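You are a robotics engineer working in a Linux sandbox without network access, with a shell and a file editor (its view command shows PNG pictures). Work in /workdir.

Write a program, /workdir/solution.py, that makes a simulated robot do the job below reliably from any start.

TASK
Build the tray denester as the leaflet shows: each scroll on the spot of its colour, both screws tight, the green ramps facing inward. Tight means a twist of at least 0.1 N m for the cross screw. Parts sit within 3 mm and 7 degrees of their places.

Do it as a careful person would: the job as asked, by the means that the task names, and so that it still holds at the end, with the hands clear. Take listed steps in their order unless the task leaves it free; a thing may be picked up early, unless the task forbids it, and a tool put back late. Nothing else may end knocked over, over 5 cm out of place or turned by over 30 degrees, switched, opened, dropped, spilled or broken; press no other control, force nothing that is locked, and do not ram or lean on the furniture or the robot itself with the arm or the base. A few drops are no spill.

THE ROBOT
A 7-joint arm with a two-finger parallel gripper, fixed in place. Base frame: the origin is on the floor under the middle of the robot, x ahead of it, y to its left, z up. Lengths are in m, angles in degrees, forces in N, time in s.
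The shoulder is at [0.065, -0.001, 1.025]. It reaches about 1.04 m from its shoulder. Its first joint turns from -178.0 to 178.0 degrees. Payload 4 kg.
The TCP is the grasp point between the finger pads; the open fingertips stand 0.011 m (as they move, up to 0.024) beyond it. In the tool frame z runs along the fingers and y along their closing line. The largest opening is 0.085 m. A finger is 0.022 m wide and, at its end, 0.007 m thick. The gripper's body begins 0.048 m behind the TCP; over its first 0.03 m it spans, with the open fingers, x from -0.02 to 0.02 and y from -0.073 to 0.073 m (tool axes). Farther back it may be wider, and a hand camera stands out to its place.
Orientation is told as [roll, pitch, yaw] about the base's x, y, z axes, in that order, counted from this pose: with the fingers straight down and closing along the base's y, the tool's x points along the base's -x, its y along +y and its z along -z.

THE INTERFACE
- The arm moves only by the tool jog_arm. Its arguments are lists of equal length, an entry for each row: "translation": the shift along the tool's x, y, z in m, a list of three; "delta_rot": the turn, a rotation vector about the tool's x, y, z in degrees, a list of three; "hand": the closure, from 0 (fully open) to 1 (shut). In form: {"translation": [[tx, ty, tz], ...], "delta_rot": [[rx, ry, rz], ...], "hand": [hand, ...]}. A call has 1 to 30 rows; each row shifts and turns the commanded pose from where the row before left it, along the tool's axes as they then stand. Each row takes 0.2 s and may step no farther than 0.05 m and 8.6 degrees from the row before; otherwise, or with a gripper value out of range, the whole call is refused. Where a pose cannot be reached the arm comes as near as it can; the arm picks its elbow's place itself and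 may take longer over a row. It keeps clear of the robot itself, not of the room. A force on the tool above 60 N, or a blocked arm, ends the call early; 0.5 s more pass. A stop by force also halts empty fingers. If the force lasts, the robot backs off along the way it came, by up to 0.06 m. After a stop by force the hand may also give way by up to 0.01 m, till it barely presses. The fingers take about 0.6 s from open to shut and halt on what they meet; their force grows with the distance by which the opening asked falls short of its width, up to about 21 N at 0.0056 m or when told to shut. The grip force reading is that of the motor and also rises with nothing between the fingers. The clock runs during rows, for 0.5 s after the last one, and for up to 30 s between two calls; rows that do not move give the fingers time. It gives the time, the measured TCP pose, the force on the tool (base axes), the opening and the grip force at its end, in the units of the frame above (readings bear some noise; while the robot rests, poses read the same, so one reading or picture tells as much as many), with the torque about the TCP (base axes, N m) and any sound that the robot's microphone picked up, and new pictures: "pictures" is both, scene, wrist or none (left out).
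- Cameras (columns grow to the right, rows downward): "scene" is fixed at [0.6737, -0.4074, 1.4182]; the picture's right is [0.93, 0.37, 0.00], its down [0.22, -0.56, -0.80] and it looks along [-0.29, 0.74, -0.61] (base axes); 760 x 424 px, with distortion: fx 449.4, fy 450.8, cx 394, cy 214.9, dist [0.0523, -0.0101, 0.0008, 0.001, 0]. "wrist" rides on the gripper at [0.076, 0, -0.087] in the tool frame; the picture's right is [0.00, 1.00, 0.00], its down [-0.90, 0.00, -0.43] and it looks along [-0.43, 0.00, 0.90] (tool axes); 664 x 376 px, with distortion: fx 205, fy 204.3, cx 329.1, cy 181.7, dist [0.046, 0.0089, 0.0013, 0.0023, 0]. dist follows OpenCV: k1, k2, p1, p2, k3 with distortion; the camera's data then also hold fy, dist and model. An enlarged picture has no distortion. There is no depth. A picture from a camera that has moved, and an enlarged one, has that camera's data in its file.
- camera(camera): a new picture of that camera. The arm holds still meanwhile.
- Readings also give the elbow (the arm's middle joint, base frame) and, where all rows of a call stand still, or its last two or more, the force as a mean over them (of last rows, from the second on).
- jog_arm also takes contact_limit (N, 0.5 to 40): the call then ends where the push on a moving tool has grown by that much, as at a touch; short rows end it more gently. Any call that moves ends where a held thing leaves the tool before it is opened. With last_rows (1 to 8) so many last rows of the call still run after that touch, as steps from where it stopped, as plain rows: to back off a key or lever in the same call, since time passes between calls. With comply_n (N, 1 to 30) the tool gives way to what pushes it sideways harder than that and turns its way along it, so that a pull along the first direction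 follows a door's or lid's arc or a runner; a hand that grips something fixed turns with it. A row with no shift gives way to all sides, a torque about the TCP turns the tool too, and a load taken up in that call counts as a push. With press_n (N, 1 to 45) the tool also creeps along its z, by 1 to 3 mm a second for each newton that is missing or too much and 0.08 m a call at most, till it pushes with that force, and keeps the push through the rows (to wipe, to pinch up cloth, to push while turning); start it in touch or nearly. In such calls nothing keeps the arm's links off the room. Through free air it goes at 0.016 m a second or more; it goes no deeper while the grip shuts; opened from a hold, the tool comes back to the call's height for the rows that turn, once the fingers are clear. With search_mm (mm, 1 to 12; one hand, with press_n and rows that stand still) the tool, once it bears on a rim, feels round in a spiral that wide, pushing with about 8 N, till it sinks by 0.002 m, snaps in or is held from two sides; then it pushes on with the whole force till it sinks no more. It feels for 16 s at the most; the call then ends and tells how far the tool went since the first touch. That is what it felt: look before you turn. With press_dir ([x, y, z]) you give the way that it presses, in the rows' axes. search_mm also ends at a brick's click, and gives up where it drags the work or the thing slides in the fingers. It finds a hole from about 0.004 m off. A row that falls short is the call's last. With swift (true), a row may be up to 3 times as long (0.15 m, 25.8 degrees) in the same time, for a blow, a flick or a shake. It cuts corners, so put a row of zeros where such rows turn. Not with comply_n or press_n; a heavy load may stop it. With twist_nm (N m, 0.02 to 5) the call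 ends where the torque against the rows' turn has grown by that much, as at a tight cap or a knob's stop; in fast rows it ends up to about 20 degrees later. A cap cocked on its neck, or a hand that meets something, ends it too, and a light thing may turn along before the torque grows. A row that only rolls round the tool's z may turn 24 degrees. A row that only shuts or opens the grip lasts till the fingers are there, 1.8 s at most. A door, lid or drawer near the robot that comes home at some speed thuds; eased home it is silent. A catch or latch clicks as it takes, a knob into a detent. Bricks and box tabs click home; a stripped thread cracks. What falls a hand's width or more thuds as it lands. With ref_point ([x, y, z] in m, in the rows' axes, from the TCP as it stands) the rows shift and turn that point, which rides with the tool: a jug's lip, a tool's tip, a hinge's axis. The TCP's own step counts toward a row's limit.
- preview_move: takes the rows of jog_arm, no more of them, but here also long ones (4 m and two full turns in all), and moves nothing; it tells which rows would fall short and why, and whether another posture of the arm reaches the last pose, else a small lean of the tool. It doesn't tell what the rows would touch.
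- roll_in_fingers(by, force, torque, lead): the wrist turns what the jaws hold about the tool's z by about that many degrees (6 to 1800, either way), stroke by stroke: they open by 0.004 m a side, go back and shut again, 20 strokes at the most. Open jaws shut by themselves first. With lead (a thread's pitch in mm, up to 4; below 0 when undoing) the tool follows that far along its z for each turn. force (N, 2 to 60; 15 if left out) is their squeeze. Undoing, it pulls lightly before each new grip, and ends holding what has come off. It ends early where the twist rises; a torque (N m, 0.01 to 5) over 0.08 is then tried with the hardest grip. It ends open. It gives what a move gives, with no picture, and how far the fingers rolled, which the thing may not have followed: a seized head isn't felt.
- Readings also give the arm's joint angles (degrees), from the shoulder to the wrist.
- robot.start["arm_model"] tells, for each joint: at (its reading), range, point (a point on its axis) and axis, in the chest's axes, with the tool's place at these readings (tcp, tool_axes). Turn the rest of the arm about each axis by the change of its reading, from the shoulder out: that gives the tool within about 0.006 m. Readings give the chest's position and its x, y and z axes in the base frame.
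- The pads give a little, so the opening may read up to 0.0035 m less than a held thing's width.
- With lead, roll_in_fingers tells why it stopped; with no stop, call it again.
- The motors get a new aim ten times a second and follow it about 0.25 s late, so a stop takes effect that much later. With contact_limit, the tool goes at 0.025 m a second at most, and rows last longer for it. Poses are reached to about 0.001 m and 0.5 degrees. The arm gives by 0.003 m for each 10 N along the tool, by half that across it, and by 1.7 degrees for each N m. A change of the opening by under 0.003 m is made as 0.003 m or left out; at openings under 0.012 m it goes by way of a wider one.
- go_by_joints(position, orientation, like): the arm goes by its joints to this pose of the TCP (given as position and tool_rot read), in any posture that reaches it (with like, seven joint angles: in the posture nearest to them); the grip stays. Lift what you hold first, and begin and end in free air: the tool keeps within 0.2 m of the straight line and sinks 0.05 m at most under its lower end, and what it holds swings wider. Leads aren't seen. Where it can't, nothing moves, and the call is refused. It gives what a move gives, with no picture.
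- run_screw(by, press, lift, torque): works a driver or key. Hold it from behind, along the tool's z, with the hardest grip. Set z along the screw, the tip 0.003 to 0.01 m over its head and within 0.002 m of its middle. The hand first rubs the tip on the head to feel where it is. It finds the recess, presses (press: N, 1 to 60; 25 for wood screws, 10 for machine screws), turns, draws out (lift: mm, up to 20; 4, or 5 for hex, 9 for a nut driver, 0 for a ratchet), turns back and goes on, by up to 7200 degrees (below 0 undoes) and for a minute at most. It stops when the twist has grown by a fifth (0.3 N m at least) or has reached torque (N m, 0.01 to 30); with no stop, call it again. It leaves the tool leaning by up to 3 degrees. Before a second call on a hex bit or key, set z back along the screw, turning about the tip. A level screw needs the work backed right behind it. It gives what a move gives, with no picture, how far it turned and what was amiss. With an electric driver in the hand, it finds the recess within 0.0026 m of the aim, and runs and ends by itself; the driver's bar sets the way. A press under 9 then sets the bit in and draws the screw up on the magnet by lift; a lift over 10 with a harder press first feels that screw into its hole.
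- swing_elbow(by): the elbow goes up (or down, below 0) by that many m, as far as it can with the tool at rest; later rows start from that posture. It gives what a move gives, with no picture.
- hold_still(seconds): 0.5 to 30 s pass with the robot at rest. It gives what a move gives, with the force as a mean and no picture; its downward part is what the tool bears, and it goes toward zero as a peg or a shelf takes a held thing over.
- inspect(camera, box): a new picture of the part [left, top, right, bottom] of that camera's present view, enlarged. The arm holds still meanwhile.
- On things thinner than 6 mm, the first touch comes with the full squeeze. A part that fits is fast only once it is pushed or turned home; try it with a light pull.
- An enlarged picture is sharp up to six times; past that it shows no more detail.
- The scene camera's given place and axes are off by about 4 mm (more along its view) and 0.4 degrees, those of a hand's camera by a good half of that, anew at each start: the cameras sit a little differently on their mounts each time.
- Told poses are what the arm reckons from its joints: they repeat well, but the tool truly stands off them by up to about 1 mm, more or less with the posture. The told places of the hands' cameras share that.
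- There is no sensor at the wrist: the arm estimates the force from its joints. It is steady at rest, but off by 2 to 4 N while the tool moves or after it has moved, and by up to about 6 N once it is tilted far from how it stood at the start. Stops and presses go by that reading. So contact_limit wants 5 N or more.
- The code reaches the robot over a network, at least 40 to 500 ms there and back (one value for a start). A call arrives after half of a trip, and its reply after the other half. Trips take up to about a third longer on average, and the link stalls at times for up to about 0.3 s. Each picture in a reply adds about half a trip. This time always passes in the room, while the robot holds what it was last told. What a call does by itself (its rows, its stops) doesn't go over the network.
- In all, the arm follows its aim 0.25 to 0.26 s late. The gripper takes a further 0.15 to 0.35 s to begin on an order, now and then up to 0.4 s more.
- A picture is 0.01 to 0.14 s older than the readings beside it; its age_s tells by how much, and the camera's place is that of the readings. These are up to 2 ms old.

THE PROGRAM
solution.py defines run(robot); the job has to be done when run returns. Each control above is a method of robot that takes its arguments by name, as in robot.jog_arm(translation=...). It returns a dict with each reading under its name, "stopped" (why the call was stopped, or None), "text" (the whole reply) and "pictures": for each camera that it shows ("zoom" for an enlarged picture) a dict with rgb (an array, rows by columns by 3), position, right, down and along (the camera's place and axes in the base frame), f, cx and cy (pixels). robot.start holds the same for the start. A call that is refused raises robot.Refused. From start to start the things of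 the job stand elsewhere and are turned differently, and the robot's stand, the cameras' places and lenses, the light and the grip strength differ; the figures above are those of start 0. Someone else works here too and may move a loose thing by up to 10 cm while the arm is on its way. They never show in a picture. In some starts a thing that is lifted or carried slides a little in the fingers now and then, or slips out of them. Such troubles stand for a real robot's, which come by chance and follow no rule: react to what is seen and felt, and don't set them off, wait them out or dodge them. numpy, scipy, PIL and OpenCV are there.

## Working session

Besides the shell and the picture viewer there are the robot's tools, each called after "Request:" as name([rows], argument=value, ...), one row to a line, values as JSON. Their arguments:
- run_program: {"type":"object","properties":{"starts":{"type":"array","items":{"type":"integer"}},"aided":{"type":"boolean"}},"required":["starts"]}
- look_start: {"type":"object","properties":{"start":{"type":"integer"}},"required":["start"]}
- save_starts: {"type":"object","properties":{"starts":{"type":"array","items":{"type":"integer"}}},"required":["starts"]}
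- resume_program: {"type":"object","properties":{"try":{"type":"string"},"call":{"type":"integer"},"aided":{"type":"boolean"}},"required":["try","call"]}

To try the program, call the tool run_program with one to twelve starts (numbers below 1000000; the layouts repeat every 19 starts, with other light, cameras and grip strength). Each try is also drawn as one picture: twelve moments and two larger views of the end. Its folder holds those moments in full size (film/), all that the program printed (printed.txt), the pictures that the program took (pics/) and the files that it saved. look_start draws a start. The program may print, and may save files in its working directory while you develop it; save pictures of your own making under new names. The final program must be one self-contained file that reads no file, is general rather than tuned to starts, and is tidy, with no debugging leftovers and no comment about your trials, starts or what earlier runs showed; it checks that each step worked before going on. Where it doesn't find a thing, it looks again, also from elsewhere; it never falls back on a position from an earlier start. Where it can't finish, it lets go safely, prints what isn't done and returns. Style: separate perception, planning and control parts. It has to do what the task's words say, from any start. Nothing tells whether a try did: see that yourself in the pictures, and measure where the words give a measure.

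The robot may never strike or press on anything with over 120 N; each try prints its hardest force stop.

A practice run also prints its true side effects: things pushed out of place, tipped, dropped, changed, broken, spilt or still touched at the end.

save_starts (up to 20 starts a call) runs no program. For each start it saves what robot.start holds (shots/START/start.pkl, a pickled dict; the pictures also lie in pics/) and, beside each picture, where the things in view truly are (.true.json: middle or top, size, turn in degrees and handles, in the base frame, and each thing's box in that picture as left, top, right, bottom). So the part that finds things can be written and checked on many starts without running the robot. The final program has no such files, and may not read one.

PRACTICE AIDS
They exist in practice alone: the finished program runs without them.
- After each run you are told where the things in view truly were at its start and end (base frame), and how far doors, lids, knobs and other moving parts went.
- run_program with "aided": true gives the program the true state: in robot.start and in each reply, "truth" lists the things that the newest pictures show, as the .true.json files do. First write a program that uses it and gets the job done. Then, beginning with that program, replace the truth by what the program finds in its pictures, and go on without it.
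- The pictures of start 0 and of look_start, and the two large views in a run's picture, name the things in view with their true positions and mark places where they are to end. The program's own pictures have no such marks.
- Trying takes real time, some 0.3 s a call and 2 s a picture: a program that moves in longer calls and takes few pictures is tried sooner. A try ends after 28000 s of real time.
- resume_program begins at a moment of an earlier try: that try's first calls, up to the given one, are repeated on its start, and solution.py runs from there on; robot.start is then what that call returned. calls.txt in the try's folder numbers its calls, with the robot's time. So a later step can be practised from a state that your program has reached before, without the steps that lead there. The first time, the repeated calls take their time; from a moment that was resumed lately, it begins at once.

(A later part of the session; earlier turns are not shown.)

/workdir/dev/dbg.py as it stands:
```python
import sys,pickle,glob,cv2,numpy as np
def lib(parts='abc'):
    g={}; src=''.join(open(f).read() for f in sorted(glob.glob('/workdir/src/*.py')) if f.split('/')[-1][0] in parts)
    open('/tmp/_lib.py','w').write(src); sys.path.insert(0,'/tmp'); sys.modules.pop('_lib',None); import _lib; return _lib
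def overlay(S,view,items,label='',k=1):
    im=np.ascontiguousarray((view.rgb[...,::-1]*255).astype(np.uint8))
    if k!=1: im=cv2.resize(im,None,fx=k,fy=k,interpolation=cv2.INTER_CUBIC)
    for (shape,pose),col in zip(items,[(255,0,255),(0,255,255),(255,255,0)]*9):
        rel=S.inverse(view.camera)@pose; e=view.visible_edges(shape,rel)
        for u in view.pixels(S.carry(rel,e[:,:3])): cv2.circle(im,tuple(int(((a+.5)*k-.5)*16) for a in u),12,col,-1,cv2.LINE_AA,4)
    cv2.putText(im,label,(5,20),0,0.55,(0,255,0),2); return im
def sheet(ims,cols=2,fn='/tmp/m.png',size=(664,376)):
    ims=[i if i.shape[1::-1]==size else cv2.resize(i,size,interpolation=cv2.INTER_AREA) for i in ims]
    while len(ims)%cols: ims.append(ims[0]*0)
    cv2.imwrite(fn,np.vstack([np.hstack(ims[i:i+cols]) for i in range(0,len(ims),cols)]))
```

```bash
cd /workdir; cat src/c_perception.py
```

```text
# ======================================================================================
# Perception
# ======================================================================================

# Hue (from, to), saturation (from, to), brightness (from, to).
COLOURS = {
    "blue": (200, 250, 0.40, 1.0, 0.10, 1.0),
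    "yellow": (34, 66, 0.60, 1.0, 0.20, 1.0),
    "green": (95, 165, 0.40, 1.0, 0.10, 1.0),
    "red": (340, 372, 0.50, 1.0, 0.15, 1.0),
    "tan": (15, 70, 0.17, 0.60, 0.15, 1.0),
    "dark": (0, 360, 0.0, 0.50, 0.0, 0.27),
}


class View:
    """A picture with its camera's pose: the told one, or that of `mount` on the hand at `tool`."""

    def __init__(self, picture, tool=None, mount=None, opening=0.0):
        if tool is None:
            axes = np.column_stack([picture[name] for name in ("right", "down", "along")])
            self.camera = rigid(Rotation.from_matrix(axes).as_matrix(), 1000 * np.array(picture["position"]))
        else:
            self.camera = tool @ mount
        self.rgb = np.asarray(picture["rgb"], np.float32) / 255
        self.focal = np.array([picture["f"], picture.get("fy", picture["f"])])
        self.middle = np.array([picture["cx"], picture["cy"]])
        self.lens = picture.get("dist")
        self.size = np.array(self.rgb.shape[1::-1])
        self.tool, self.opening = tool, opening
        self.screens = []  # shapes, with their poses, that may hide what is looked for

    def pixels(self, points):
        """Where points, given in the camera's frame, show."""
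        depth = np.maximum(points[..., 2], 1e-3)
        a, b = np.clip(points[..., 0] / depth, -5, 5), np.clip(points[..., 1] / depth, -5, 5)
        if self.lens is not None:
            k1, k2, p1, p2, k3 = self.lens
            r = a * a + b * b
            gain = np.maximum(1 + r * (k1 + r * (k2 + r * k3)), 0.7)
            a, b = (a * gain + 2 * p1 * a * b + p2 * (r + 2 * a * a),
                    b * gain + 2 * p2 * a * b + p1 * (r + 2 * b * b))
        return np.stack([a, b], -1) * self.focal + self.middle

    def project(self, points):
        return self.pixels(carry(inverse(self.camera), points))

    def inside(self, pixels, margin=0):
        return ((pixels >= margin) & (pixels <= self.size - 1 - margin)).all(-1)

    @cached_property
    def lab(self):
        lab = cv2.cvtColor(self.rgb, cv2.COLOR_RGB2Lab) * np.float32([1, 1.5, 1.5])
        return cv2.GaussianBlur(lab, (0, 0), 1.0)

    @cached_property
    def slopes(self):
        return [cv2.Sobel(self.lab, -1, *order, scale=0.25) for order in ((1, 0), (0, 1))]

    @cached_property
    def grain(self):
        """The contrast from which on an edge counts."""
        return max(1.5, 2.5 * float(np.median(length(self.slopes[0], axis=2))))

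    @cached_property
    def hsv(self):
        """Hue, saturation and brightness, with the colour cast taken out."""
        rgb = cv2.GaussianBlur(self.rgb, (0, 0), 0.7)
        top, bottom = rgb.max(2), rgb.min(2)
        grey = rgb[(bottom > 0.7 * top) & (top > 0.2) & (top < 0.9)]
        if len(grey) > 1000:
            rgb = rgb / np.median(grey / grey.mean(1, keepdims=True), axis=0)
        return np.moveaxis(cv2.cvtColor(np.clip(rgb, 0, 1), cv2.COLOR_RGB2HSV), -1, 0)

    def mask(self, colour):
        hue, saturation, value = self.hsv
        h0, h1, s0, s1, v0, v1 = COLOURS[colour]
        return np.float32(((hue - h0) % 360 <= h1 - h0) & (saturation >= s0) & (saturation <= s1)
                          & (value >= v0) & (value <= v1))

    def visible_edges(self, shape, relative):
        """The edges that show of a shape whose pose in the camera's frame is `relative`."""
        eye = inverse(relative)[:3, 3]
        edges = shape.edges(eye)
        edges = edges[self.inside(self.pixels(carry(relative, edges[:, :3])), 4)]
        rays = edges[:, None, :3] + (eye - edges[:, None, :3]) * np.geomspace(0.003, 0.9, 70)[:, None]
        hidden = shape.contains(rays).any(1)
        rays = carry(self.camera @ relative, rays)
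        for screen, pose in self.screens:
            hidden |= screen.contains(carry(inverse(pose), rays)).any(1)
        if self.tool is not None:
            hidden |= (finger_gap(carry(inverse(self.tool), rays), self.opening) < 0).any(1)
        return edges[~hidden]

    def traces(self, edges, relative):
        """The pixels of edges and the directions across them."""
        here = self.pixels(carry(relative, edges[:, :3]))
        along = unit(self.pixels(carry(relative, edges[:, :3] + 0.1 * edges[:, 3:])) - here)
        return here, along[..., ::-1] * [1, -1]

    def nearest_edges(self, here, across, reach):
        """How far across from each pixel the picture has an edge, and whether it has one."""
        steps = np.arange(-np.ceil(reach) - 1.5, np.ceil(reach) + 1.6, 0.5)
        along = across[:, ::-1] * [1, -1]
        spots = (here[:, None, None] + across[:, None, None] * steps[:, None, None]
                 + along[:, None, None] * np.array([-1.5, 0, 1.5])[:, None])
        profile = np.stack([map_coordinates(self.lab[..., k], [spots[..., 1], spots[..., 0]], order=1,
                                            mode="nearest").mean(2) for k in range(3)], -1)
        contrast = length(profile[:, 4:] - profile[:, :-4], axis=2)
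        before, peak, after, steps = contrast[:, :-2], contrast[:, 1:-1], contrast[:, 2:], steps[3:-3]
        merit = np.sqrt(peak) * np.exp(-(steps / reach) ** 2)
        merit *= (peak >= before) & (peak > after) & (peak > self.grain)
        best = np.arange(len(here)), merit.argmax(1)
        fine = 0.25 * (before - after) / np.minimum(before + after - 2 * peak, -1e-6)
        return (steps + fine)[best], merit[best] > 0

    def scale(self, relative, edges):
        """Pixels to a mm at these edges."""
        return self.focal[0] / np.maximum(carry(relative, edges[:, :3])[:, 2], 20)

    def support(self, shape, pose, slack=0.45):
        """The share of a shape's edges that the picture bears out."""
        relative = inverse(self.camera) @ pose
        edges = self.visible_edges(shape, relative)
        if len(edges) < 12:
            return 0.0
        tolerance = np.maximum(1.0, slack * self.scale(relative, edges))
        here, across = self.traces(edges, relative)
        offset, found = self.nearest_edges(here, across, tolerance.mean() + 0.5)
        slope_x, slope_y = (cv2.remap(s, np.float32(here + across * offset[:, None])[None], None, cv2.INTER_LINEAR)[0]
                            for s in self.slopes)
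        crosswise = length(slope_x * across[:, :1] + slope_y * across[:, 1:], axis=1)
        lengthwise = length(slope_x * across[:, 1:] - slope_y * across[:, :1], axis=1)
        return float(np.mean(found & (abs(offset) < tolerance) & (crosswise > 1.7 * lengthwise)))

    def rank(self, shape, pose, trials, blur):
        """The poses among `trials`, all near `pose`, by how well their edges meet the picture's."""
        relative = inverse(self.camera) @ pose
        edges = self.visible_edges(shape, relative)
        if len(edges) < 12:
            return trials
        edges = edges[::1 + len(edges) // 160]
        gx, gy = self.slopes
        xx, yy, xy = (gx * gx).sum(2), (gy * gy).sum(2), (gx * gy).sum(2)
        weight = 1 / (xx + yy + (2 * self.grain) ** 2)
        bias = cv2.GaussianBlur(np.dstack([(xx - yy) * weight, 2 * xy * weight]), (0, 0),
                                max(0.7, blur * np.median(self.scale(relative, edges))))
        scores = []
        for batch in np.array_split(trials, 1 + len(trials) // 2000):
            here, across = self.traces(edges, inverse(self.camera) @ batch)
            found = cv2.remap(bias, np.float32(here), None, cv2.INTER_LINEAR)
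            nx, ny = across[..., 0], across[..., 1]
            scores.append((found[..., 0] * (nx * nx - ny * ny) + found[..., 1] * 2 * nx * ny).mean(1))
        return trials[np.argsort(-np.concatenate(scores))]


def adjust(views, shape, relatives, spread, reaches):
    """Fits values so that a shape's edges meet those of the views.

    `relatives(values)` gives the shape's pose in each camera's frame, `spread` how far each value
    may be from zero, and `reaches` how far (mm) edges are looked for in each round.
    """
    spread = np.maximum(spread, 1e-4)
    values = np.zeros(len(spread))
    for reach in reaches:
        matches = []
        for view, relative in zip(views, relatives(values)):
            edges = view.visible_edges(shape, relative)
            if len(edges) < 12:
                return values
            scale = view.scale(relative, edges)
            here, across = view.traces(edges, relative)
            offset, found = view.nearest_edges(here, across, max(1.5, reach * np.median(scale)))
            matches.append((edges[found, :3], (here + across * offset[:, None])[found],
                            (across / scale[:, None])[found]))

        def misfit(trial):
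            return np.concatenate([((view.pixels(carry(relative, points)) - target) * across).sum(1)
                                   for view, relative, (points, target, across)
                                   in zip(views, relatives(trial), matches)])

        error = misfit(values)
        slope = np.column_stack([(misfit(values + 0.01 * step) - error) / 0.01 for step in np.eye(len(values))])
        change = np.zeros(len(values))
        for _ in range(6):
            weight = 1 / (1 + ((error + slope @ change) / (0.3 * reach)) ** 2) / 0.5 ** 2
            change = -np.linalg.solve(slope.T * weight @ slope + np.diag(spread ** -2),
                                      slope.T * weight @ error + values / spread ** 2)
        values += change
    return values


def fit(view, shape, guess, spread, search=(), frame=None):
    """The pose near `guess` at which a shape meets the picture, and the support for it.

    `spread` and `search` are shifts and turns along the axes of `frame` (the shape's own if left
    out): how freely the fit may move, and the values that are tried first.
    """
    frame = guess if frame is None else frame
    own = inverse(frame) @ guess
    starts = [frame]
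    if len(search):
        step = max(1.0, min(np.diff(np.unique(search[0])), default=1.0))
        ranked = view.rank(shape, guess, frame @ twist(list(product(*search))) @ own, 0.5 * step)
        probe, starts = shape.outline[::1 + len(shape.outline) // 12], []
        for trial in ranked[:300]:
            if len(starts) < 3 and all(length(carry(trial, probe) - carry(start @ own, probe), axis=1).max() > 2.5 * step
                                       for start in starts):
                starts.append(trial @ inverse(own))
    results = []
    for start in starts:
        seen = inverse(view.camera) @ start
        values = adjust([view], shape, lambda v: [seen @ twist(v) @ own], spread, (2.0, 1.2, 0.8, 0.6))
        pose = start @ twist(values) @ own
        results.append((pose, view.support(shape, pose)))
    return max(results, key=lambda result: result[1])


def spot(view, pattern, around, radius, yaws, cell=3.0):
    """The likeliest places of a colour pattern on the level of the pose `around`, with scores.

    A pattern lists (colour, height, patches); a patch is (x, y, half length, half width, weight).
    """
    extent = max(np.hypot(abs(x) + a, abs(y) + b) for *_, patches in pattern for x, y, a, b, _ in patches)
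    near = np.arange(-np.ceil(extent / cell), np.ceil(extent / cell) + 1) * cell
    wide = np.arange(-np.ceil((radius + extent) / cell), np.ceil((radius + extent) / cell) + 1) * cell
    ground = np.stack(np.meshgrid(wide, wide, [0.0]), -1)[:, :, 0] + around[:3, 3]
    layers = [cv2.remap(view.mask(colour), np.float32(view.project(ground + height * UP)), None, cv2.INTER_LINEAR)
              for colour, height, _ in pattern]
    grid = np.stack(np.meshgrid(near, near, [0.0]), -1)[:, :, 0]
    best, best_yaw = np.zeros(ground.shape[:2]), np.zeros(ground.shape[:2])
    for yaw in yaws:
        local, score = carry(at(yaw=-yaw), grid), 1.0
        for layer, (_, _, patches) in zip(layers, pattern):
            kernel = 0.0
            for x, y, a, b, weight in patches:
                cover = np.clip((np.array([a, b]) - abs(local[..., :2] - (x, y))) / cell + 0.5, 0, 1).prod(-1)
                kernel = kernel + weight * cover / cover.sum()
            response = cv2.filter2D(layer, -1, np.float32(kernel), borderType=cv2.BORDER_CONSTANT)
            score = score * np.maximum(response, 0.02) ** (1 / len(pattern))
        best_yaw[score > best] = yaw
        best = np.maximum(best, score)
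    best[length(ground - around[:3, 3], axis=2) > radius] = 0
    found = []
    while len(found) < 3 and best.max() > 0.2:
        k = np.unravel_index(best.argmax(), best.shape)
        found.append((at(*ground[k], best_yaw[k]), best[k]))
        best[length(ground - ground[k], axis=2) < 0.6 * extent] = 0
    return found


def sight(view, thing, pattern, around, radius):
    """The spot at which a loose thing shows in a picture of the hand's camera, or None."""
    yaws = range(0, 360, 4) if thing.pose is None else yaw_of(thing.pose) + np.array(span(72, 4))
    search = span(12, 2), span(12, 2), [0], [0], [0], span(6, 1.5)
    best, needed = None, 0.55
    for (level, _), way in product(spot(view, pattern, around, radius, yaws), thing.ways):
        level = level @ at(yaw=way)
        pose, support = fit(view, thing.shape, level @ thing.lie, (6, 6, 0.01, 0.01, 0.01, 4), search, level)
        if support > needed and view.inside(view.project(carry(pose, thing.shape.outline))).mean() > 0.6:
            best, needed = pose @ inverse(thing.lie), support
    return best


def has_colour(view, kind, pose):
    """Whether a part that is thought to be at `pose` shows in its own colour there."""
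    if not kind.colour:
        return True
    pixels = view.project(carry(pose, kind.shape.outline))
    pixels = np.int32(pixels[view.inside(pixels)])
    wide = cv2.dilate(view.mask(kind.colour), np.ones((7, 7)))
    return len(pixels) > 0 and wide[pixels[:, 1], pixels[:, 0]].mean() > 0.4


def calibrate(views, guess, mount):
    """The base's pose and the camera's pose on the hand, from views of the bare base."""
    search = span(9, 1.5), span(9, 1.5), span(9, 3), [0], [0], span(4, 1)
    probe = BASE.outline[::25]
    fits = [fit(view, BASE, guess, (5, 5, 5, 0.5, 0.5, 3), search) for view in views]
    if min(support for _, support in fits) < 0.45:
        raise Trouble("the base doesn't show clearly")
    spread = np.array([4, 4, 5, 0.4, 0.4, 0.4, 20, 20, 20, 0.01, 0.01, 10])

    def misfit(values):
        on_hand, base = mount @ twist(values[:6]), guess @ twist(values[6:])
        return np.r_[np.ravel([carry(view.tool @ on_hand @ inverse(view.camera) @ pose, probe) - carry(base, probe)
                               for view, (pose, _) in zip(views, fits)]), values / spread]

    values = least_squares(misfit, np.zeros(12)).x
    return refine(views, guess @ twist(values[6:]), mount @ twist(values[:6]), 5.0)


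def refine(views, base, mount, height_play):
    """The same, from values that are nearly right; the base's height moves by about `height_play`.

    In each view the hand may stand a little off its told place.
    """
    def relatives(values):
        return [inverse(view.tool @ at(*off) @ mount @ twist(values[:6])) @ base @ twist(values[6:12])
                for view, off in zip(views, values[12:].reshape(-1, 3))]

    spread = (2, 2, 5, 0.5, 0.5, 0.5, 2, 2, height_play, 0.001, 0.001, 1) + (0.5, 0.5, 0.5) * len(views)
    values = adjust(views, BASE, relatives, spread, (1.5, 1.0, 0.7, 0.6))
    return base @ twist(values[6:12]), mount @ twist(values[:6])


class Eyes:
    """Takes the pictures."""

    def __init__(self, arm):
        self.arm, self.wide = arm, View(arm.reading["pictures"]["wrist"])
        self.mount = inverse(arm.pose) @ self.wide.camera

    def scene(self):
        return View(self.arm.picture("scene"))

    def wrist(self, shape=None, pose=None, margin=8):
        """A view from the hand, enlarged to show a shape at a pose if these are given."""
        frame = None
        if shape is not None:
            points = carry(inverse(self.arm.pose @ self.mount) @ pose, shape.outline)
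            size = self.wide.size
            pixels = np.clip(self.wide.pixels(points), 0, size)
            needed = np.ptp(pixels, axis=0) + 2 * margin * self.wide.focal / max(points[:, 2].mean(), 50)
            half = size / 2 * max((needed / size).max(), 1 / 6)
            if half[0] < 0.45 * size[0]:
                middle = np.clip((pixels.min(0) + pixels.max(0)) / 2, half, size - half)
                frame = np.r_[middle - half, middle + half].tolist()
        return View(self.arm.picture("wrist", frame), self.arm.pose, self.mount, self.arm.opening)
```

```bash
cd /workdir; cat src/d_planning.py src/e_control.py
```

```text
# ======================================================================================
# Planning
# ======================================================================================

SHOULDER = np.array([60.0, 0.0, 1025.0])
WRIST = 309.0          # from the TCP back to the wrist's middle
REACH = 728.0          # from the shoulder to the wrist's middle
EASY_REACH = 716.0
CLEAR_HEIGHT = BENCH_HEIGHT + 190
HOVER = 70.0
APPROACH_GAP = 13.0    # how much wider than a part the fingers come down


def wrist_of(tool):
    return tool[:3, 3] - WRIST * tool[:3, 2] - SHOULDER


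def stretch(tool):
    x, y, z = wrist_of(tool)
    return np.hypot(np.hypot(x, y) - 5, z)


def bearing(vector):
    return np.degrees(np.arctan2(vector[1], vector[0]))


def lean_and_heading(tool):
    """A hand's orientation as a turn about the upright, followed by a lean about a level axis."""
    lean = unit(np.cross(-UP, tool[:3, 2])) * angle_between(-UP, tool[:3, 2])
    return lean, yaw_of(inverse(turn(*lean)) @ tool @ DOWN)


def roll_of(tool):
    """About where the last joint stands."""
    return wrapped(180 - bearing(wrist_of(tool)) + lean_and_heading(tool)[1])


def within_reach(tool):
    """The pose, drawn toward the robot as far as it has to be."""
    x, y, z = wrist_of(tool)
    excess = np.hypot(x, y) - 5 - np.sqrt(max(REACH ** 2 - z ** 2, 0))
    return at(*-max(excess, 0) * unit(np.array([x, y]))) @ tool


def route(start, goal, step):
    """Poses on the straight way to a goal, turning the way round that the last joint can go."""
    (lean_0, heading_0), (lean_1, _) = lean_and_heading(start), lean_and_heading(goal)
    sweep = roll_of(goal) - roll_of(start) + wrapped(bearing(wrist_of(goal)) - bearing(wrist_of(start)))
    shift = goal[:3, 3] - start[:3, 3]
    count = int(max(length(shift) / step, np.hypot(length(lean_1 - lean_0), sweep) / 7.5)) + 1
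    return [at(*start[:3, 3] + share * shift) @ turn(*lean_0 + share * (lean_1 - lean_0))
            @ at(yaw=heading_0 + share * sweep) @ DOWN for share in np.arange(1, count + 1) / count]


def arch(start, goal, height):
    """Poses on the way up, across at a height of the TCP and down again."""
    corners = [start] + [raised(pose, max(height - pose[2, 3], 0)) for pose in (start, goal)] + [goal]
    poses = []
    for a, b in zip(corners, corners[1:]):
        if not np.allclose(a, b):
            poses += [within_reach(pose) for pose in route(a, b, 30) + [b]]
    return poses + [goal]


def look_pose(point, distance=330.0):
    """A pose from which the hand's camera has a point well in view, leaning only if it is far."""
    outward = at(*point, bearing(point - SHOULDER) + 180) @ DOWN
    for lean in range(0, 41, 5):
        tool = outward @ turn(y=lean) @ at(-25, 0, 87 - distance)
        if stretch(tool) < EASY_REACH:
            break
    return within_reach(tool)


def burden(tool, rise, opening, obstacles):
    """How awkward it is for the hand to come down by `rise` to a pose."""
    far, roll = max(stretch(tool), stretch(raised(tool, rise))), abs(roll_of(tool))
    near = obstacles[length(obstacles - tool[:3, 3], axis=1) < 220]
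    gap = min(hand_gap(carry(inverse(raised(tool, height)), near), opening).min(initial=99)
              for height in (0, 15, 30, 50, 70))
    return (max(far - EASY_REACH, 0) + 1000 * (far > REACH) + 0.03 * roll + 0.5 * max(roll - 125, 0)
            + 1000 * (roll > 165) + 4 * max(5 - gap, 0))


def plan_seat(kind, seat, grip, obstacles):
    """The easiest of the poses in which a part that is held with `grip` fits its seat, and its burden."""
    options = [seat @ at(yaw=spin) for spin in kind.spins]
    return min(((option, burden(option @ grip, kind.depth + 15, kind.width + 9, obstacles)) for option in options),
               key=lambda option: option[1])


def plan_grip(kind, pose, seat, obstacles):
    """The grip that is easiest both for taking a part and for seating it."""
    options = sorted(((cost + burden(pose @ grip, HOVER, kind.width + APPROACH_GAP, obstacles), grip)
                      for grip, cost in kind.grips), key=lambda option: option[0])
    best, least = None, 1000
    for cost, grip in options:
        if cost < least:
            cost += plan_seat(kind, seat, grip, obstacles)[1]
            if cost < least:
                best, least = grip, cost
    if best is None:
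        raise Trouble(f"the {kind.name} is out of reach")
    return best


def plan_driver_grip(spot_pose, obstacles):
    """A grip across the lying driver's handle, with the hand's camera over its butt."""
    opening, options = DRIVER_WIDTH + APPROACH_GAP, []
    for roll, pitch in product(span(21, 3), span(24, 6)):
        hand = at(z=16.2) @ DOWN @ turn(x=roll) @ turn(y=pitch)
        tips = [(11 * i, (opening / 2 + 7) * j, 23.3) for i, j in CORNERS]
        pad = max(10, (2.5 - carry(hand, np.array(tips))[:, 2].min()) / -hand[2, 2])
        grip = hand @ at(z=-pad)
        cost = 0.3 * np.hypot(roll, pitch) + (pad - 10) + 1000 * (pad > 19)
        options.append((cost + burden(spot_pose @ grip, 40, opening, obstacles), grip))
    cost, grip = min(options, key=lambda option: option[0])
    if cost >= 1000:
        raise Trouble("the driver is out of reach")
    return grip


def slant_of(held):
    """By how much the held driver points aside from the fingers, away from the hand's camera."""
    return np.degrees(np.arctan2(held[0, 2], -held[2, 2]))


def pivot_poses(base, held, slant):
    """The hand's poses that swing the driver between the pads to a slant, its tip against a slot's wall.

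    The first two lead down into the base's opening and the last one leads off the wall.
    """
    pivot = carry(held, np.array([[0, 0, DRIVER_GRIP]]))[0]
    side, arm_length = np.sign(slant_of(held) - slant), DRIVER_GRIP - 7

    def pose(angle, back=0.0):
        tip_way = turn(y=-angle / 3)[:3, :3] @ -UP
        point = np.array([side * (SLOT_WALL - 3 - back), 0, 8]) - arm_length * tip_way
        return base @ at(*point) @ DOWN @ turn(y=2 * angle / 3) @ at(*-pivot)

    angles = np.linspace(slant_of(held), slant, 3 + int(abs(slant_of(held) - slant) / 4))
    return [raised(pose(angles[0], 20), 55), pose(angles[0], 20)] + [pose(a) for a in angles] + [pose(slant, 12)]


def driving_frame(point, yaw, tip):
    """A frame at a point whose z leads up to the wrist: upright, or leaning just enough to reach."""
    outward = unit((point - SHOULDER) * [1, 1, 0])
    for lean in np.arange(0, 6, 0.5):
        frame = at(*point) @ turn(*lean * np.cross(outward, UP)) @ at(yaw=yaw)
        if stretch(driving_pose(frame, tip, 14)) < REACH - 3:
            break
    return frame


def driving_pose(frame, tip, height, yaw=0.0):
    """The hand's pose with both its wrist and the driver's tip on the z axis of a frame."""
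    aligned = turn(*np.degrees(np.cross(unit(tip + WRIST * UP), UP)))
    return frame @ at(z=height, yaw=yaw) @ DOWN @ aligned @ at(*-tip)


# ======================================================================================
# Control
# ======================================================================================

class Arm:
    """Moves the arm and the fingers. Rows count from the commanded pose, which `aim` keeps track of."""

    def __init__(self, robot):
        self.robot, self.reading = robot, robot.start
        self.aim = self.pose
        self.closure = 0.0

    @property
    def pose(self):
        axes = Rotation.from_euler("xyz", self.reading["tool_rot"], degrees=True).as_matrix()
        return rigid(axes, 1000 * np.array(self.reading["position"])) @ DOWN

    @property
    def opening(self):
        return 1000 * self.reading["gripper_width"]

    @property
    def roll(self):
        return self.reading["joint angles"][6]

    def call(self, name, aim, loaded=False, **arguments):
        """Runs a control that should leave the tool at `aim`; tells why it stopped, if it did.

        Unless the arm gives under a load, what it misses by is put down to the commanded pose.
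        """
        try:
            self.reading = getattr(self.robot, name)(**arguments)
        except self.robot.Refused as refusal:
            raise Trouble(f"the robot refused a move: {refusal}") from None
        off = untwist(inverse(aim) @ self.pose)
        astray = (abs(off) > (1.5, 1.5, 3, 0.7, 0.7, 0.7)).any()
        self.aim = aim @ twist(off * (1 if self.reading["stopped"] else 0 if loaded else 1 if astray else 0.2))
        return self.reading["stopped"]

    def picture(self, camera, frame=None):
        if frame is None:
            return self.robot.camera(camera=camera)["pictures"][camera]
        return self.robot.inspect(camera=camera, box=frame)["pictures"]["zoom"]

    def follow(self, poses, **options):
        """Goes through poses, a row for each; tells why it stopped, if it did."""
        rows = np.array([untwist(inverse(a) @ b) for a, b in zip([self.aim] + poses, poses)])
        for batch in np.array_split(np.arange(len(rows)), -(-len(rows) // 30)):
            stopped = self.call("jog_arm", poses[batch[-1]], translation=(rows[batch, :3] / 1000).tolist(),
                                delta_rot=rows[batch, 3:].tolist(), hand=[self.closure] * len(batch), **options)
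            if stopped:
                return stopped
        return None

    def move(self, goal, step=20.0):
        """A straight move through free air."""
        stopped = self.follow(route(self.aim, goal, step))
        if stopped:
            raise Trouble(f"a move was cut short: {stopped}")

    def settle(self, goal, step=20.0):
        """A straight move that has to end at its goal, and that notes how far the arm sags there."""
        for _ in range(3):
            self.move(goal, step)
            self.aim[2, 3] = self.pose[2, 3]
            if length(self.pose[:2, 3] - goal[:2, 3]) < 1.2 and abs(self.pose[2, 3] - goal[2, 3]) < 3:
                return
        if length(self.pose[:3, 3] - goal[:3, 3]) > 3:
            raise Trouble("the arm doesn't get there")

    def rise(self, height, step=6.0):
        self.move(within_reach(raised(self.aim, height)), step)

    def feel(self, goal, limit):
        """A slow move straight down that ends at a touch; tells how far above its goal the hand stays."""
        stopped = self.follow(route(self.aim, goal, 3.0), loaded=True, contact_limit=limit)
        short = self.pose[2, 3] - goal[2, 3]
        self.aim = raised(goal, short if stopped else 0)
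        return short

    def travel(self, goal, hanging=FINGERTIP):
        """Goes to a pose over everything on the bench, with something reaching `hanging` below the TCP."""
        if abs(self.roll) > 145:
            self.follow([self.aim @ at(yaw=np.sign(self.roll) * angle) for angle in (15, 30, 45)])
        stopped = self.follow(arch(self.aim, goal, CLEAR_HEIGHT + hanging))
        if stopped:
            raise Trouble(f"a move was cut short: {stopped}")
        self.lift_elbow()

    def lift_elbow(self):
        if abs(self.reading["joint angles"][2]) > 35:
            self.call("swing_elbow", self.aim, by=0.4)

    def open_to(self, width):
        self.closure = float(np.clip(1 - width / 85, 0, 1))
        self.follow([self.aim])

    def twist_felt(self):
        """The twist (N m) with which the work resists a clockwise turn."""
        readings = []
        for _ in range(4):
            self.call("hold_still", self.aim, loaded=True, seconds=0.5)
            readings.append(self.reading["wrist_torque"][2])
        return np.mean(readings)

    def holds(self, width):
        return abs(self.opening - width) < 3
```

```bash
cd /workdir; cat src/f_job.py; cat dev/wrap.py dev/build.sh dev/ov.py
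```

```text
# ======================================================================================
# The job
# ======================================================================================

NUDGES = [(0, 0), (0, 0), (1.3, 0), (-1.3, 0), (0, 1.3), (0, -1.3)]

STROKE = 130.0  # the driver turns from this far to one side of the wrist's middle to the other
TIGHT = 0.3     # N m, with room for the arm's rough reading


class Job:
    def __init__(self, robot):
        self.arm = Arm(robot)
        self.eyes = Eyes(self.arm)
        self.parts = parts_list()
        self.driver = Thing("driver", DRIVER, DRIVER_PATTERN, DRIVER_LYING, (0, 180))
        self.base = None
        self.tight = []

    # ---- Finding things

    def find_base(self):
        """Finds the base and, from three sides of it, how the hand's camera sits."""
        arm, eyes = self.arm, self.eyes
        for place in self.base_places():
            arm.travel(look_pose(place))
            for guess, _ in spot(eyes.wrist(), BASE_PATTERN, at(*place), 250, range(0, 180, 3))[:1]:
                if guess[:3, 1] @ (guess[:3, 3] - SHOULDER) < 0:
                    guess = guess @ at(yaw=180)
                guess, views = raised(guess, PLATE_HEIGHT), []
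                for yaw, height in ((0, 85), (0, 200), (-90, 140), (180, 200), (180, 85)):
                    arm.move(within_reach(guess @ at(z=height, yaw=yaw) @ DOWN @ at(x=-35)), 30)
                    views.append(eyes.wrist(BASE, guess, 12))
                try:
                    base, mount = calibrate(views, guess, eyes.mount)
                except Trouble:
                    continue
                self.base, eyes.mount = refine(views, raised(base, self.feel_post(base)), mount, 0.01)
                return
        raise Trouble("the base wasn't found")

    def base_places(self):
        middle = at(*SHOULDER[:2], BENCH_HEIGHT)
        for guess, _ in spot(self.eyes.scene(), BASE_PATTERN, middle, 900, range(0, 180, 4), 5):
            yield guess[:3, 3]
        for yaw in (45, 0, 90, -45):
            yield (middle @ at(yaw=yaw) @ at(x=550))[:3, 3]

    def feel_post(self, base):
        """How much higher than thought the base is, by a touch on its near post."""
        touch = base @ at(*POST + FINGERTIP * UP, 180) @ DOWN
        self.arm.open_to(0)
        self.arm.move(raised(touch, 30))
        self.arm.settle(raised(touch, 14))
        height = self.arm.feel(raised(touch, -14), 6) - 14
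        self.arm.rise(30)
        if height < -12:
            raise Trouble("the base's post wasn't felt")
        return height

    def pattern_of(self, thing):
        """A thing's colours; those of a board include what still stands on it."""
        return thing.pattern + [(part.kind.colour, part.rest[2, 3] + 25, [(*part.rest[:2, 3], 12, 12, 1)])
                                for part in self.parts
                                if part.holder is thing and thing.shape is BOARD and part.kind.colour and not part.taken]

    def likely_places(self, thing):
        """Where it was last seen, where the scene camera suggests, and then all along the bench."""
        bench = raised(self.base, -PLATE_HEIGHT)
        if thing.pose is not None:
            yield thing.pose[:3, 3]
        for guess, score in spot(self.eyes.scene(), self.pattern_of(thing), bench, 600, range(0, 360, 6), 4):
            if score > 0.4:
                yield guess[:3, 3]
        for y, x in product((30, -110, 170), (330, -330)):
            yield (bench @ at(x, y))[:3, 3]

    def locate(self, thing):
        """Looks where a loose thing lies now."""
        for place in self.likely_places(thing):
            for _ in range(3):
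                self.arm.travel(look_pose(place))
                found = sight(self.eyes.wrist(), thing, self.pattern_of(thing), at(*place), 220)
                if found is None:
                    break
                thing.pose, off, place = found, length(found[:3, 3] - place), found[:3, 3]
                if off < 70:
                    return
        raise Trouble(f"the {thing.name} wasn't found")

    def pose_of(self, part):
        return self.base @ part.seat if part.placed else part.holder.pose @ part.rest

    def obstacles(self, but=None):
        """Points on everything that the hand should keep clear of."""
        known = [part for part in self.parts if part is not but
                 and (part.placed or not part.taken and part.holder.pose is not None)]
        boards = {part.holder for part in self.parts if part.holder.shape is BOARD and part.holder.pose is not None}
        return np.vstack([carry(self.base, BASE.outline)] + [carry(board.pose, BOARD.outline) for board in boards]
                         + [carry(self.pose_of(part), part.kind.shape.outline[::2]) for part in known])

    def look_at(self, kind, guess, play):
        """The pose of a part that should be near `guess`, or None if it isn't there."""
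        view = self.eyes.wrist(kind.shape, guess, 12)
        turns = span(4, 2) if play[5] > 1 else [0]
        pose, support = fit(view, kind.shape, guess, play, (span(7, 1), span(7, 1), [0], [0], [0], turns))
        return pose if support > 0.5 and has_colour(view, kind, pose) else None

    def look_at_held(self, part, held):
        """The pose of a held part in the tool's frame, and how far its seat shows from where it should be."""
        tool, shape = self.arm.pose, part.kind.whole or part.kind.shape
        view, pads = self.eyes.wrist(shape, tool @ held, 18), tool @ at(z=14)
        pose, support = fit(view, shape, tool @ held, (1.5, 0.7, 0.7, 0.01, 0.01, 0.7), frame=pads)
        if support < 0.8:
            search = span(3, 1.5), [0], span(15, 1.5), [0], span(21, 1.5), [0]
            other, other_support = fit(view, shape, tool @ held, (1, 0.7, 2, 0.7, 3, 0.7), search, pads)
            if other_support > support + 0.15:
                pose, support = other, other_support
        if support < 0.4:
            pose = tool @ held
        view.screens = [(shape, pose)]
        if part.kind is SCREWS:
            landmark, expected = BAR, self.base @ at(*part.seat[:2, 3], POST[2])
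        else:
            landmark, expected = BASE, self.base
            view.screens += [(other.kind.shape, self.pose_of(other)) for other in self.parts if other.placed]
        seen, support = fit(view, landmark, expected, (1, 1, 0.01, 0.01, 0.01, 0.01))
        return inverse(tool) @ pose, (seen[:3, 3] - expected[:3, 3]) * (support > 0.5)

    # ---- Handling parts

    def grasp(self, tool, width, name):
        """Comes down on a thing from above it, takes it and lifts it off."""
        arm = self.arm
        arm.settle(raised(tool, 36))
        if arm.feel(tool, 10) > 3:
            arm.rise(40)
            raise Trouble(f"the fingers met something on their way to the {name}")
        arm.open_to(0)
        if not arm.holds(width):
            arm.open_to(width + APPROACH_GAP)
            arm.rise(40)
            raise Trouble(f"the fingers didn't close on the {name}")
        gripping = arm.pose
        arm.rise(32)
        return gripping

    def pick(self, part):
        """Takes a part from its holder; gives its pose in the tool's frame."""
        arm, kind = self.arm, part.kind
        arm.open_to(kind.width + APPROACH_GAP)
        self.locate(part.holder)
        grip = plan_grip(kind, self.pose_of(part), self.base @ part.seat, self.obstacles(part))
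        arm.travel(raised(self.pose_of(part) @ grip, HOVER))
        pose = self.look_at(kind, self.pose_of(part), kind.play)
        if pose is None:
            raise Trouble(f"the {kind.name} isn't where it was")
        return inverse(self.grasp(pose @ grip, kind.width, kind.name)) @ pose

    def insert(self, part, held):
        """Carries a held part to the base and lowers it into its seat."""
        arm, kind = self.arm, part.kind
        seat, _ = plan_seat(kind, self.base @ part.seat, inverse(held), self.obstacles(part))
        hanging = max(carry(held, (kind.whole or kind.shape).outline)[:, 2].max(), FINGERTIP)
        arm.travel(raised(seat @ inverse(held), kind.depth + 15), hanging)
        for nudge in NUDGES:
            if not arm.holds(kind.width):
                raise Trouble(f"the {kind.name} has left the fingers")
            held, off = self.look_at_held(part, held)
            goal = at(*off[:2] + nudge) @ seat @ inverse(held)
            arm.settle(raised(goal, kind.depth + 4))
            if arm.feel(raised(goal, -3), 8) < 5:
                return
            arm.move(raised(goal, kind.depth + 15), 6)
        raise Trouble(f"the {kind.name} doesn't go into its seat")

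    def fit_part(self, part):
        arm, kind = self.arm, part.kind
        for tries_left in (2, 1, 0):
            try:
                held = self.pick(part)
                break
            except Trouble as trouble:
                print(trouble)
                if not tries_left:
                    raise
        part.taken = True
        self.insert(part, held)
        if kind is SCREWS:
            arm.call("roll_in_fingers", arm.aim, by=1620, lead=1)
        arm.open_to(kind.width + 9)
        arm.rise(55, 10)
        part.placed = True
        seat = self.base @ part.seat
        if self.look_at(kind, seat, np.maximum(kind.play, (0, 0, 2, 0, 0, 0))) is None:
            print(f"The {kind.name} doesn't show in its seat.")

    # ---- The driver

    def pick_driver(self):
        arm, driver = self.arm, self.driver
        arm.open_to(DRIVER_WIDTH + APPROACH_GAP)
        self.locate(driver)
        grip = plan_driver_grip(driver.pose, self.obstacles())
        arm.travel(within_reach(raised(driver.pose @ grip, HOVER)))
        view = self.eyes.wrist(DRIVER, driver.pose @ driver.lie)
        search = span(7, 1), span(7, 1), [0], [0], [0], span(4, 1)
        pose, support = fit(view, DRIVER, driver.pose @ driver.lie, (3, 3, 0.5, 0.01, 0.2, 3), search, driver.pose)
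        if support < 0.5:
            raise Trouble("the driver isn't where it was")
        driver.pose = pose @ inverse(driver.lie)
        return inverse(self.grasp(driver.pose @ grip, DRIVER_WIDTH, "driver")) @ pose

    def swing_driver(self, held, slant):
        """Swings the driver between the pads to a slant; gives its pose in the tool's frame."""
        arm = self.arm
        above, beside, *swing = pivot_poses(self.base, held, slant)
        if abs(slant_of(held)) > 30:
            arm.travel(above, 40)
        else:
            arm.move(above)
        arm.settle(beside, 10)
        arm.move(swing[0], 5)
        arm.follow(swing[1:])
        arm.rise(62, 15)
        pivot = carry(held, np.array([[0, 0, DRIVER_GRIP]]))[0]
        return turned_about(pivot, (0, slant_of(held) - slant, 0), held)

    def look_at_tip(self, tip):
        """A view of the driver's tip over a bar, and the tip's place in the tool's frame."""
        guess = self.arm.pose @ at(*tip) @ DOWN
        view = self.eyes.wrist(BIT, guess, 22)
        search = span(14, 0.5), span(2, 0.5), [0], [0], [0], [0]
        pose, support = fit(view, BIT, guess, (2, 1, 0.01, 0.01, 0.01, 0.01), search)
        return view, (inverse(self.arm.pose) @ pose)[:3, 3] if support > 0.6 else tip

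    def gauge(self, screw, tip):
        """Touches the bar beside a screw; gives the tip in the tool's frame and the screw's foot on the bar."""
        arm, seat = self.arm, self.base @ screw.seat
        frame = driving_frame(carry(self.base, np.array([[18, screw.seat[1, 3], BAR_TOP]]))[0], yaw_of(self.base), tip)
        arm.move(driving_pose(frame, tip, 14))
        _, tip = self.look_at_tip(tip)
        arm.settle(driving_pose(frame, tip, 12))
        tip = tip + (arm.feel(driving_pose(frame, tip, -10), 6) - 10) * UP
        view, tip = self.look_at_tip(tip)
        head, support = fit(view, SCREW, raised(seat, 0.5), (1, 1, 0.01, 0.01, 0.01, 0.01),
                            (span(3, 0.5), span(3, 0.5), [0], [0], [0], [0]))
        arm.rise(14)
        return tip, np.r_[(head if support > 0.6 else seat)[:2, 3], frame[2, 3]]

    def drive(self, foot, tip):
        """One stroke of the driver; tells whether the screw is tight after it."""
        arm = self.arm
        frame = driving_frame(foot, bearing(foot - SHOULDER) - 180, tip)
        arm.settle(driving_pose(frame, tip, 12, STROKE))
        pressing = arm.feel(driving_pose(frame, tip, -4, STROKE), 6) - 9
        arm.follow([driving_pose(frame, tip, pressing, STROKE)], loaded=True)
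        stopped = arm.follow([driving_pose(frame, tip, pressing - (STROKE - yaw) / 360, yaw)
                              for yaw in np.linspace(STROKE, -STROKE, 31)[1:]], loaded=True, twist_nm=0.3)
        tight = False
        if stopped:
            yaw = yaw_of(inverse(frame) @ arm.pose @ DOWN)
            for more in (0, 6, 12, 18, 24, 30):
                arm.follow([driving_pose(frame, tip, pressing - 0.7, yaw - more)], loaded=True)
                felt = arm.twist_felt()
                print("felt", more, round(felt, 2), round(pressing + 5, 1))
                tight = more > 0 and felt > TIGHT
                if tight:
                    break
            arm.follow([driving_pose(frame, tip, pressing, yaw - more + 4)], loaded=True)
        arm.move(raised(arm.aim, 12 - pressing), 3)
        return tight

    def tighten(self, screw, tip):
        """Turns a screw till it is tight; gives the driver's tip in the tool's frame."""
        for _ in range(4):
            tip, foot = self.gauge(screw, tip)
            print("tip", tip.round(1))
            if any(self.drive(foot, tip) for _ in range(3)):
                self.tight.append(screw)
                break
        return tip

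    def tighten_screws(self):
        arm = self.arm
        lying = self.pick_driver()
        held = self.swing_driver(lying, 0)
        for screw in self.parts:
            if screw.kind is SCREWS:
                held[:3, 3] = self.tighten(screw, held[:3, 3])
        held = self.swing_driver(held, slant_of(lying))
        goal = self.driver.pose @ self.driver.lie @ inverse(held)
        arm.travel(raised(goal, 35), 40)
        arm.feel(raised(goal, -4), 6)
        arm.open_to(DRIVER_WIDTH + APPROACH_GAP)
        arm.rise(60, 10)

    def build(self):
        self.arm.lift_elbow()
        self.find_base()
        for part in self.parts:
            if part is next(other for other in self.parts if other.kind is GUIDES):
                self.tighten_screws()
            self.fit_part(part)
        self.arm.travel(look_pose(self.base[:3, 3]))


def run(robot):
    job = Job(robot)
    try:
        job.build()
    except Trouble as trouble:
        print("Not finished:", trouble)


# ---------------- development wrapper (not part of the final program)
import pickle as _pk, time as _tm, traceback as _tb, sys as _sys
_LOG = []; _N = [0]; _OUT = []
def _note(*a):
    _OUT.append(' '.join(str(x) for x in a))
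_print = print
def print(*a):
    _note('>>', *a); _print(*a)
_fit = fit
_NAMES = {id(v): k for k, v in list(globals().items()) if isinstance(v, Shape)}
_NAMES.update({id(k.shape): c.upper() for c, k in SCROLLS.items()})
def fit(view, shape, guess, spread, search=(), frame=None):
    pose, support = _fit(view, shape, guess, spread, search, frame)
    fr = guess if frame is None else frame
    d = untwist(inverse(fr) @ pose @ inverse(guess) @ fr)
    _note('   fit', _sys._getframe(1).f_code.co_name, _NAMES.get(id(shape)), 'pic', _N[0] - 1, 'sup %.2f' % support, 'd', np.round(d, 1).tolist(), 'at', np.round(pose[:3, 3], 1).tolist())
    _LOG[-1]['fits'].append((_NAMES.get(id(shape)), pose, support, guess, view.camera, view.tool, view.opening))
    return pose, support
class _Robot:
    def __init__(s, r): s.r = r; s.start = r.start; s.Refused = r.Refused; s.k = 0; s.last = r.start
    def __getattr__(s, name):
        def call(**kw):
            r = getattr(s.r, name)(**kw); s.k += 1
            if name in ('camera', 'inspect'):
                pic = dict(list(r['pictures'].values())[0])
                pic['jpg'] = cv2.imencode('.jpg', pic.pop('rgb'), [cv2.IMWRITE_JPEG_QUALITY, 95])[1]
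                _LOG.append(dict(pic=pic, call=s.k, cam=kw['camera'], fits=[], truth=r.get('truth'), position=s.last['position'], tool_rot=s.last['tool_rot'], width=s.last['gripper_width'])); _N[0] += 1
            else:
                s.last = r
                f = _sys._getframe(2); st = []
                while f and len(st) < 3 and f.f_code.co_name != 'build': st.append(f.f_code.co_name); f = f.f_back
                _note(s.k, 't%.0f' % r['time'], name if name != 'jog_arm' else '', '<'.join(x for x in st if x != 'follow'), np.round(np.array(r['position']) * 1000, 1).tolist(), r['tool_rot'], 'w%.1f' % (r['gripper_width'] * 1000), 'F', r['force'], 'j3,7', r['joint angles'][2], r['joint angles'][6], ('STOP ' + r['stopped'][:110]) if r['stopped'] else '', ('SOUND ' + str(r['sound'])) if r.get('sound') else '', ('rolled %s' % r['fingers rolled']) if 'fingers rolled' in r else '')
                if name == "hold_still": _OUT[-1] = '   Tz %s' % r['wrist_torque'][2]
            return r
        return call
_run = run; _init = Job.__init__; _JOB = []
def _jinit(self, robot):
    _init(self, robot); _JOB.append(self)
    if 'RESUME' in globals(): RESUME(self)
Job.__init__ = _jinit
def run(robot):
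    t = _tm.time()
    try: _run(_Robot(robot))
    except Exception: print(_tb.format_exc())
    finally:
        j = _JOB[-1]
        if j.base is not None: _note('base', np.round(untwist(j.base), 3).tolist(), 'mount', np.round(untwist(j.eyes.mount), 3).tolist())
        _pk.dump(_LOG, open('log.pkl', 'wb')); open('log.txt', 'w').write('\n'.join(_OUT) + '\n')
        _print('real %.0f s, robot %.0f s, placed %d, pictures %d' % (_tm.time() - t, j.arm.reading['time'], sum(p.placed for p in j.parts), _N[0]))
_einit = Eyes.__init__
def _e(self, arm):
    if 'wrist' not in (arm.reading.get('pictures') or {}): arm.reading = dict(arm.reading, pictures={'wrist': arm.robot.r.camera(camera='wrist')['pictures']['wrist']})
    _einit(self, arm)
Eyes.__init__ = _e
#!/bin/bash
# build.sh [final | extra.py]
cd /workdir
if [ "$1" = final ]; then cat src/*.py > solution.py; else cat src/*.py dev/wrap.py $1 > solution.py; fi
python -m pyflakes solution.py 2>/dev/null; python -c "import ast;ast.parse(open('solution.py').read())"; wc -l solution.py
import sys,glob; sys.path.insert(0,'/workdir/dev')
from dbg import *
S=lib('abcdef')
def load(run): return pickle.load(open(glob.glob(f'/workdir/runs/{run}*')[0]+'/log.pkl','rb'))
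def shape(n): return S.SCROLLS[n.lower()].shape if n in('BLUE','YELLOW') else getattr(S,n)
def view(e):
    p=dict(e['pic']); p['rgb']=cv2.imdecode(p['jpg'],1); v=S.View(p)
    if e['fits']: f=e['fits'][0]; v.camera,v.tool,v.opening=f[4],f[5],f[6]
    return v
if __name__=='__main__':
    L=load(sys.argv[1]); ims=[]
    for i in sys.argv[3:]:
        e=L[int(i.rstrip('r'))]; v=view(e); f=max(e['fits'],key=lambda f:f[2]) if e['fits'] and i[-1]!='r' else None
        ims.append(overlay(S,v,[(shape(f[0]),f[1])] if f else [],i+(' %.2f'%f[2] if f else '')))
    c=int(sys.argv[2]); sheet(ims,c,size={1:(664,376),2:(664,376),3:(560,317)}.get(c,(440,249)))
```

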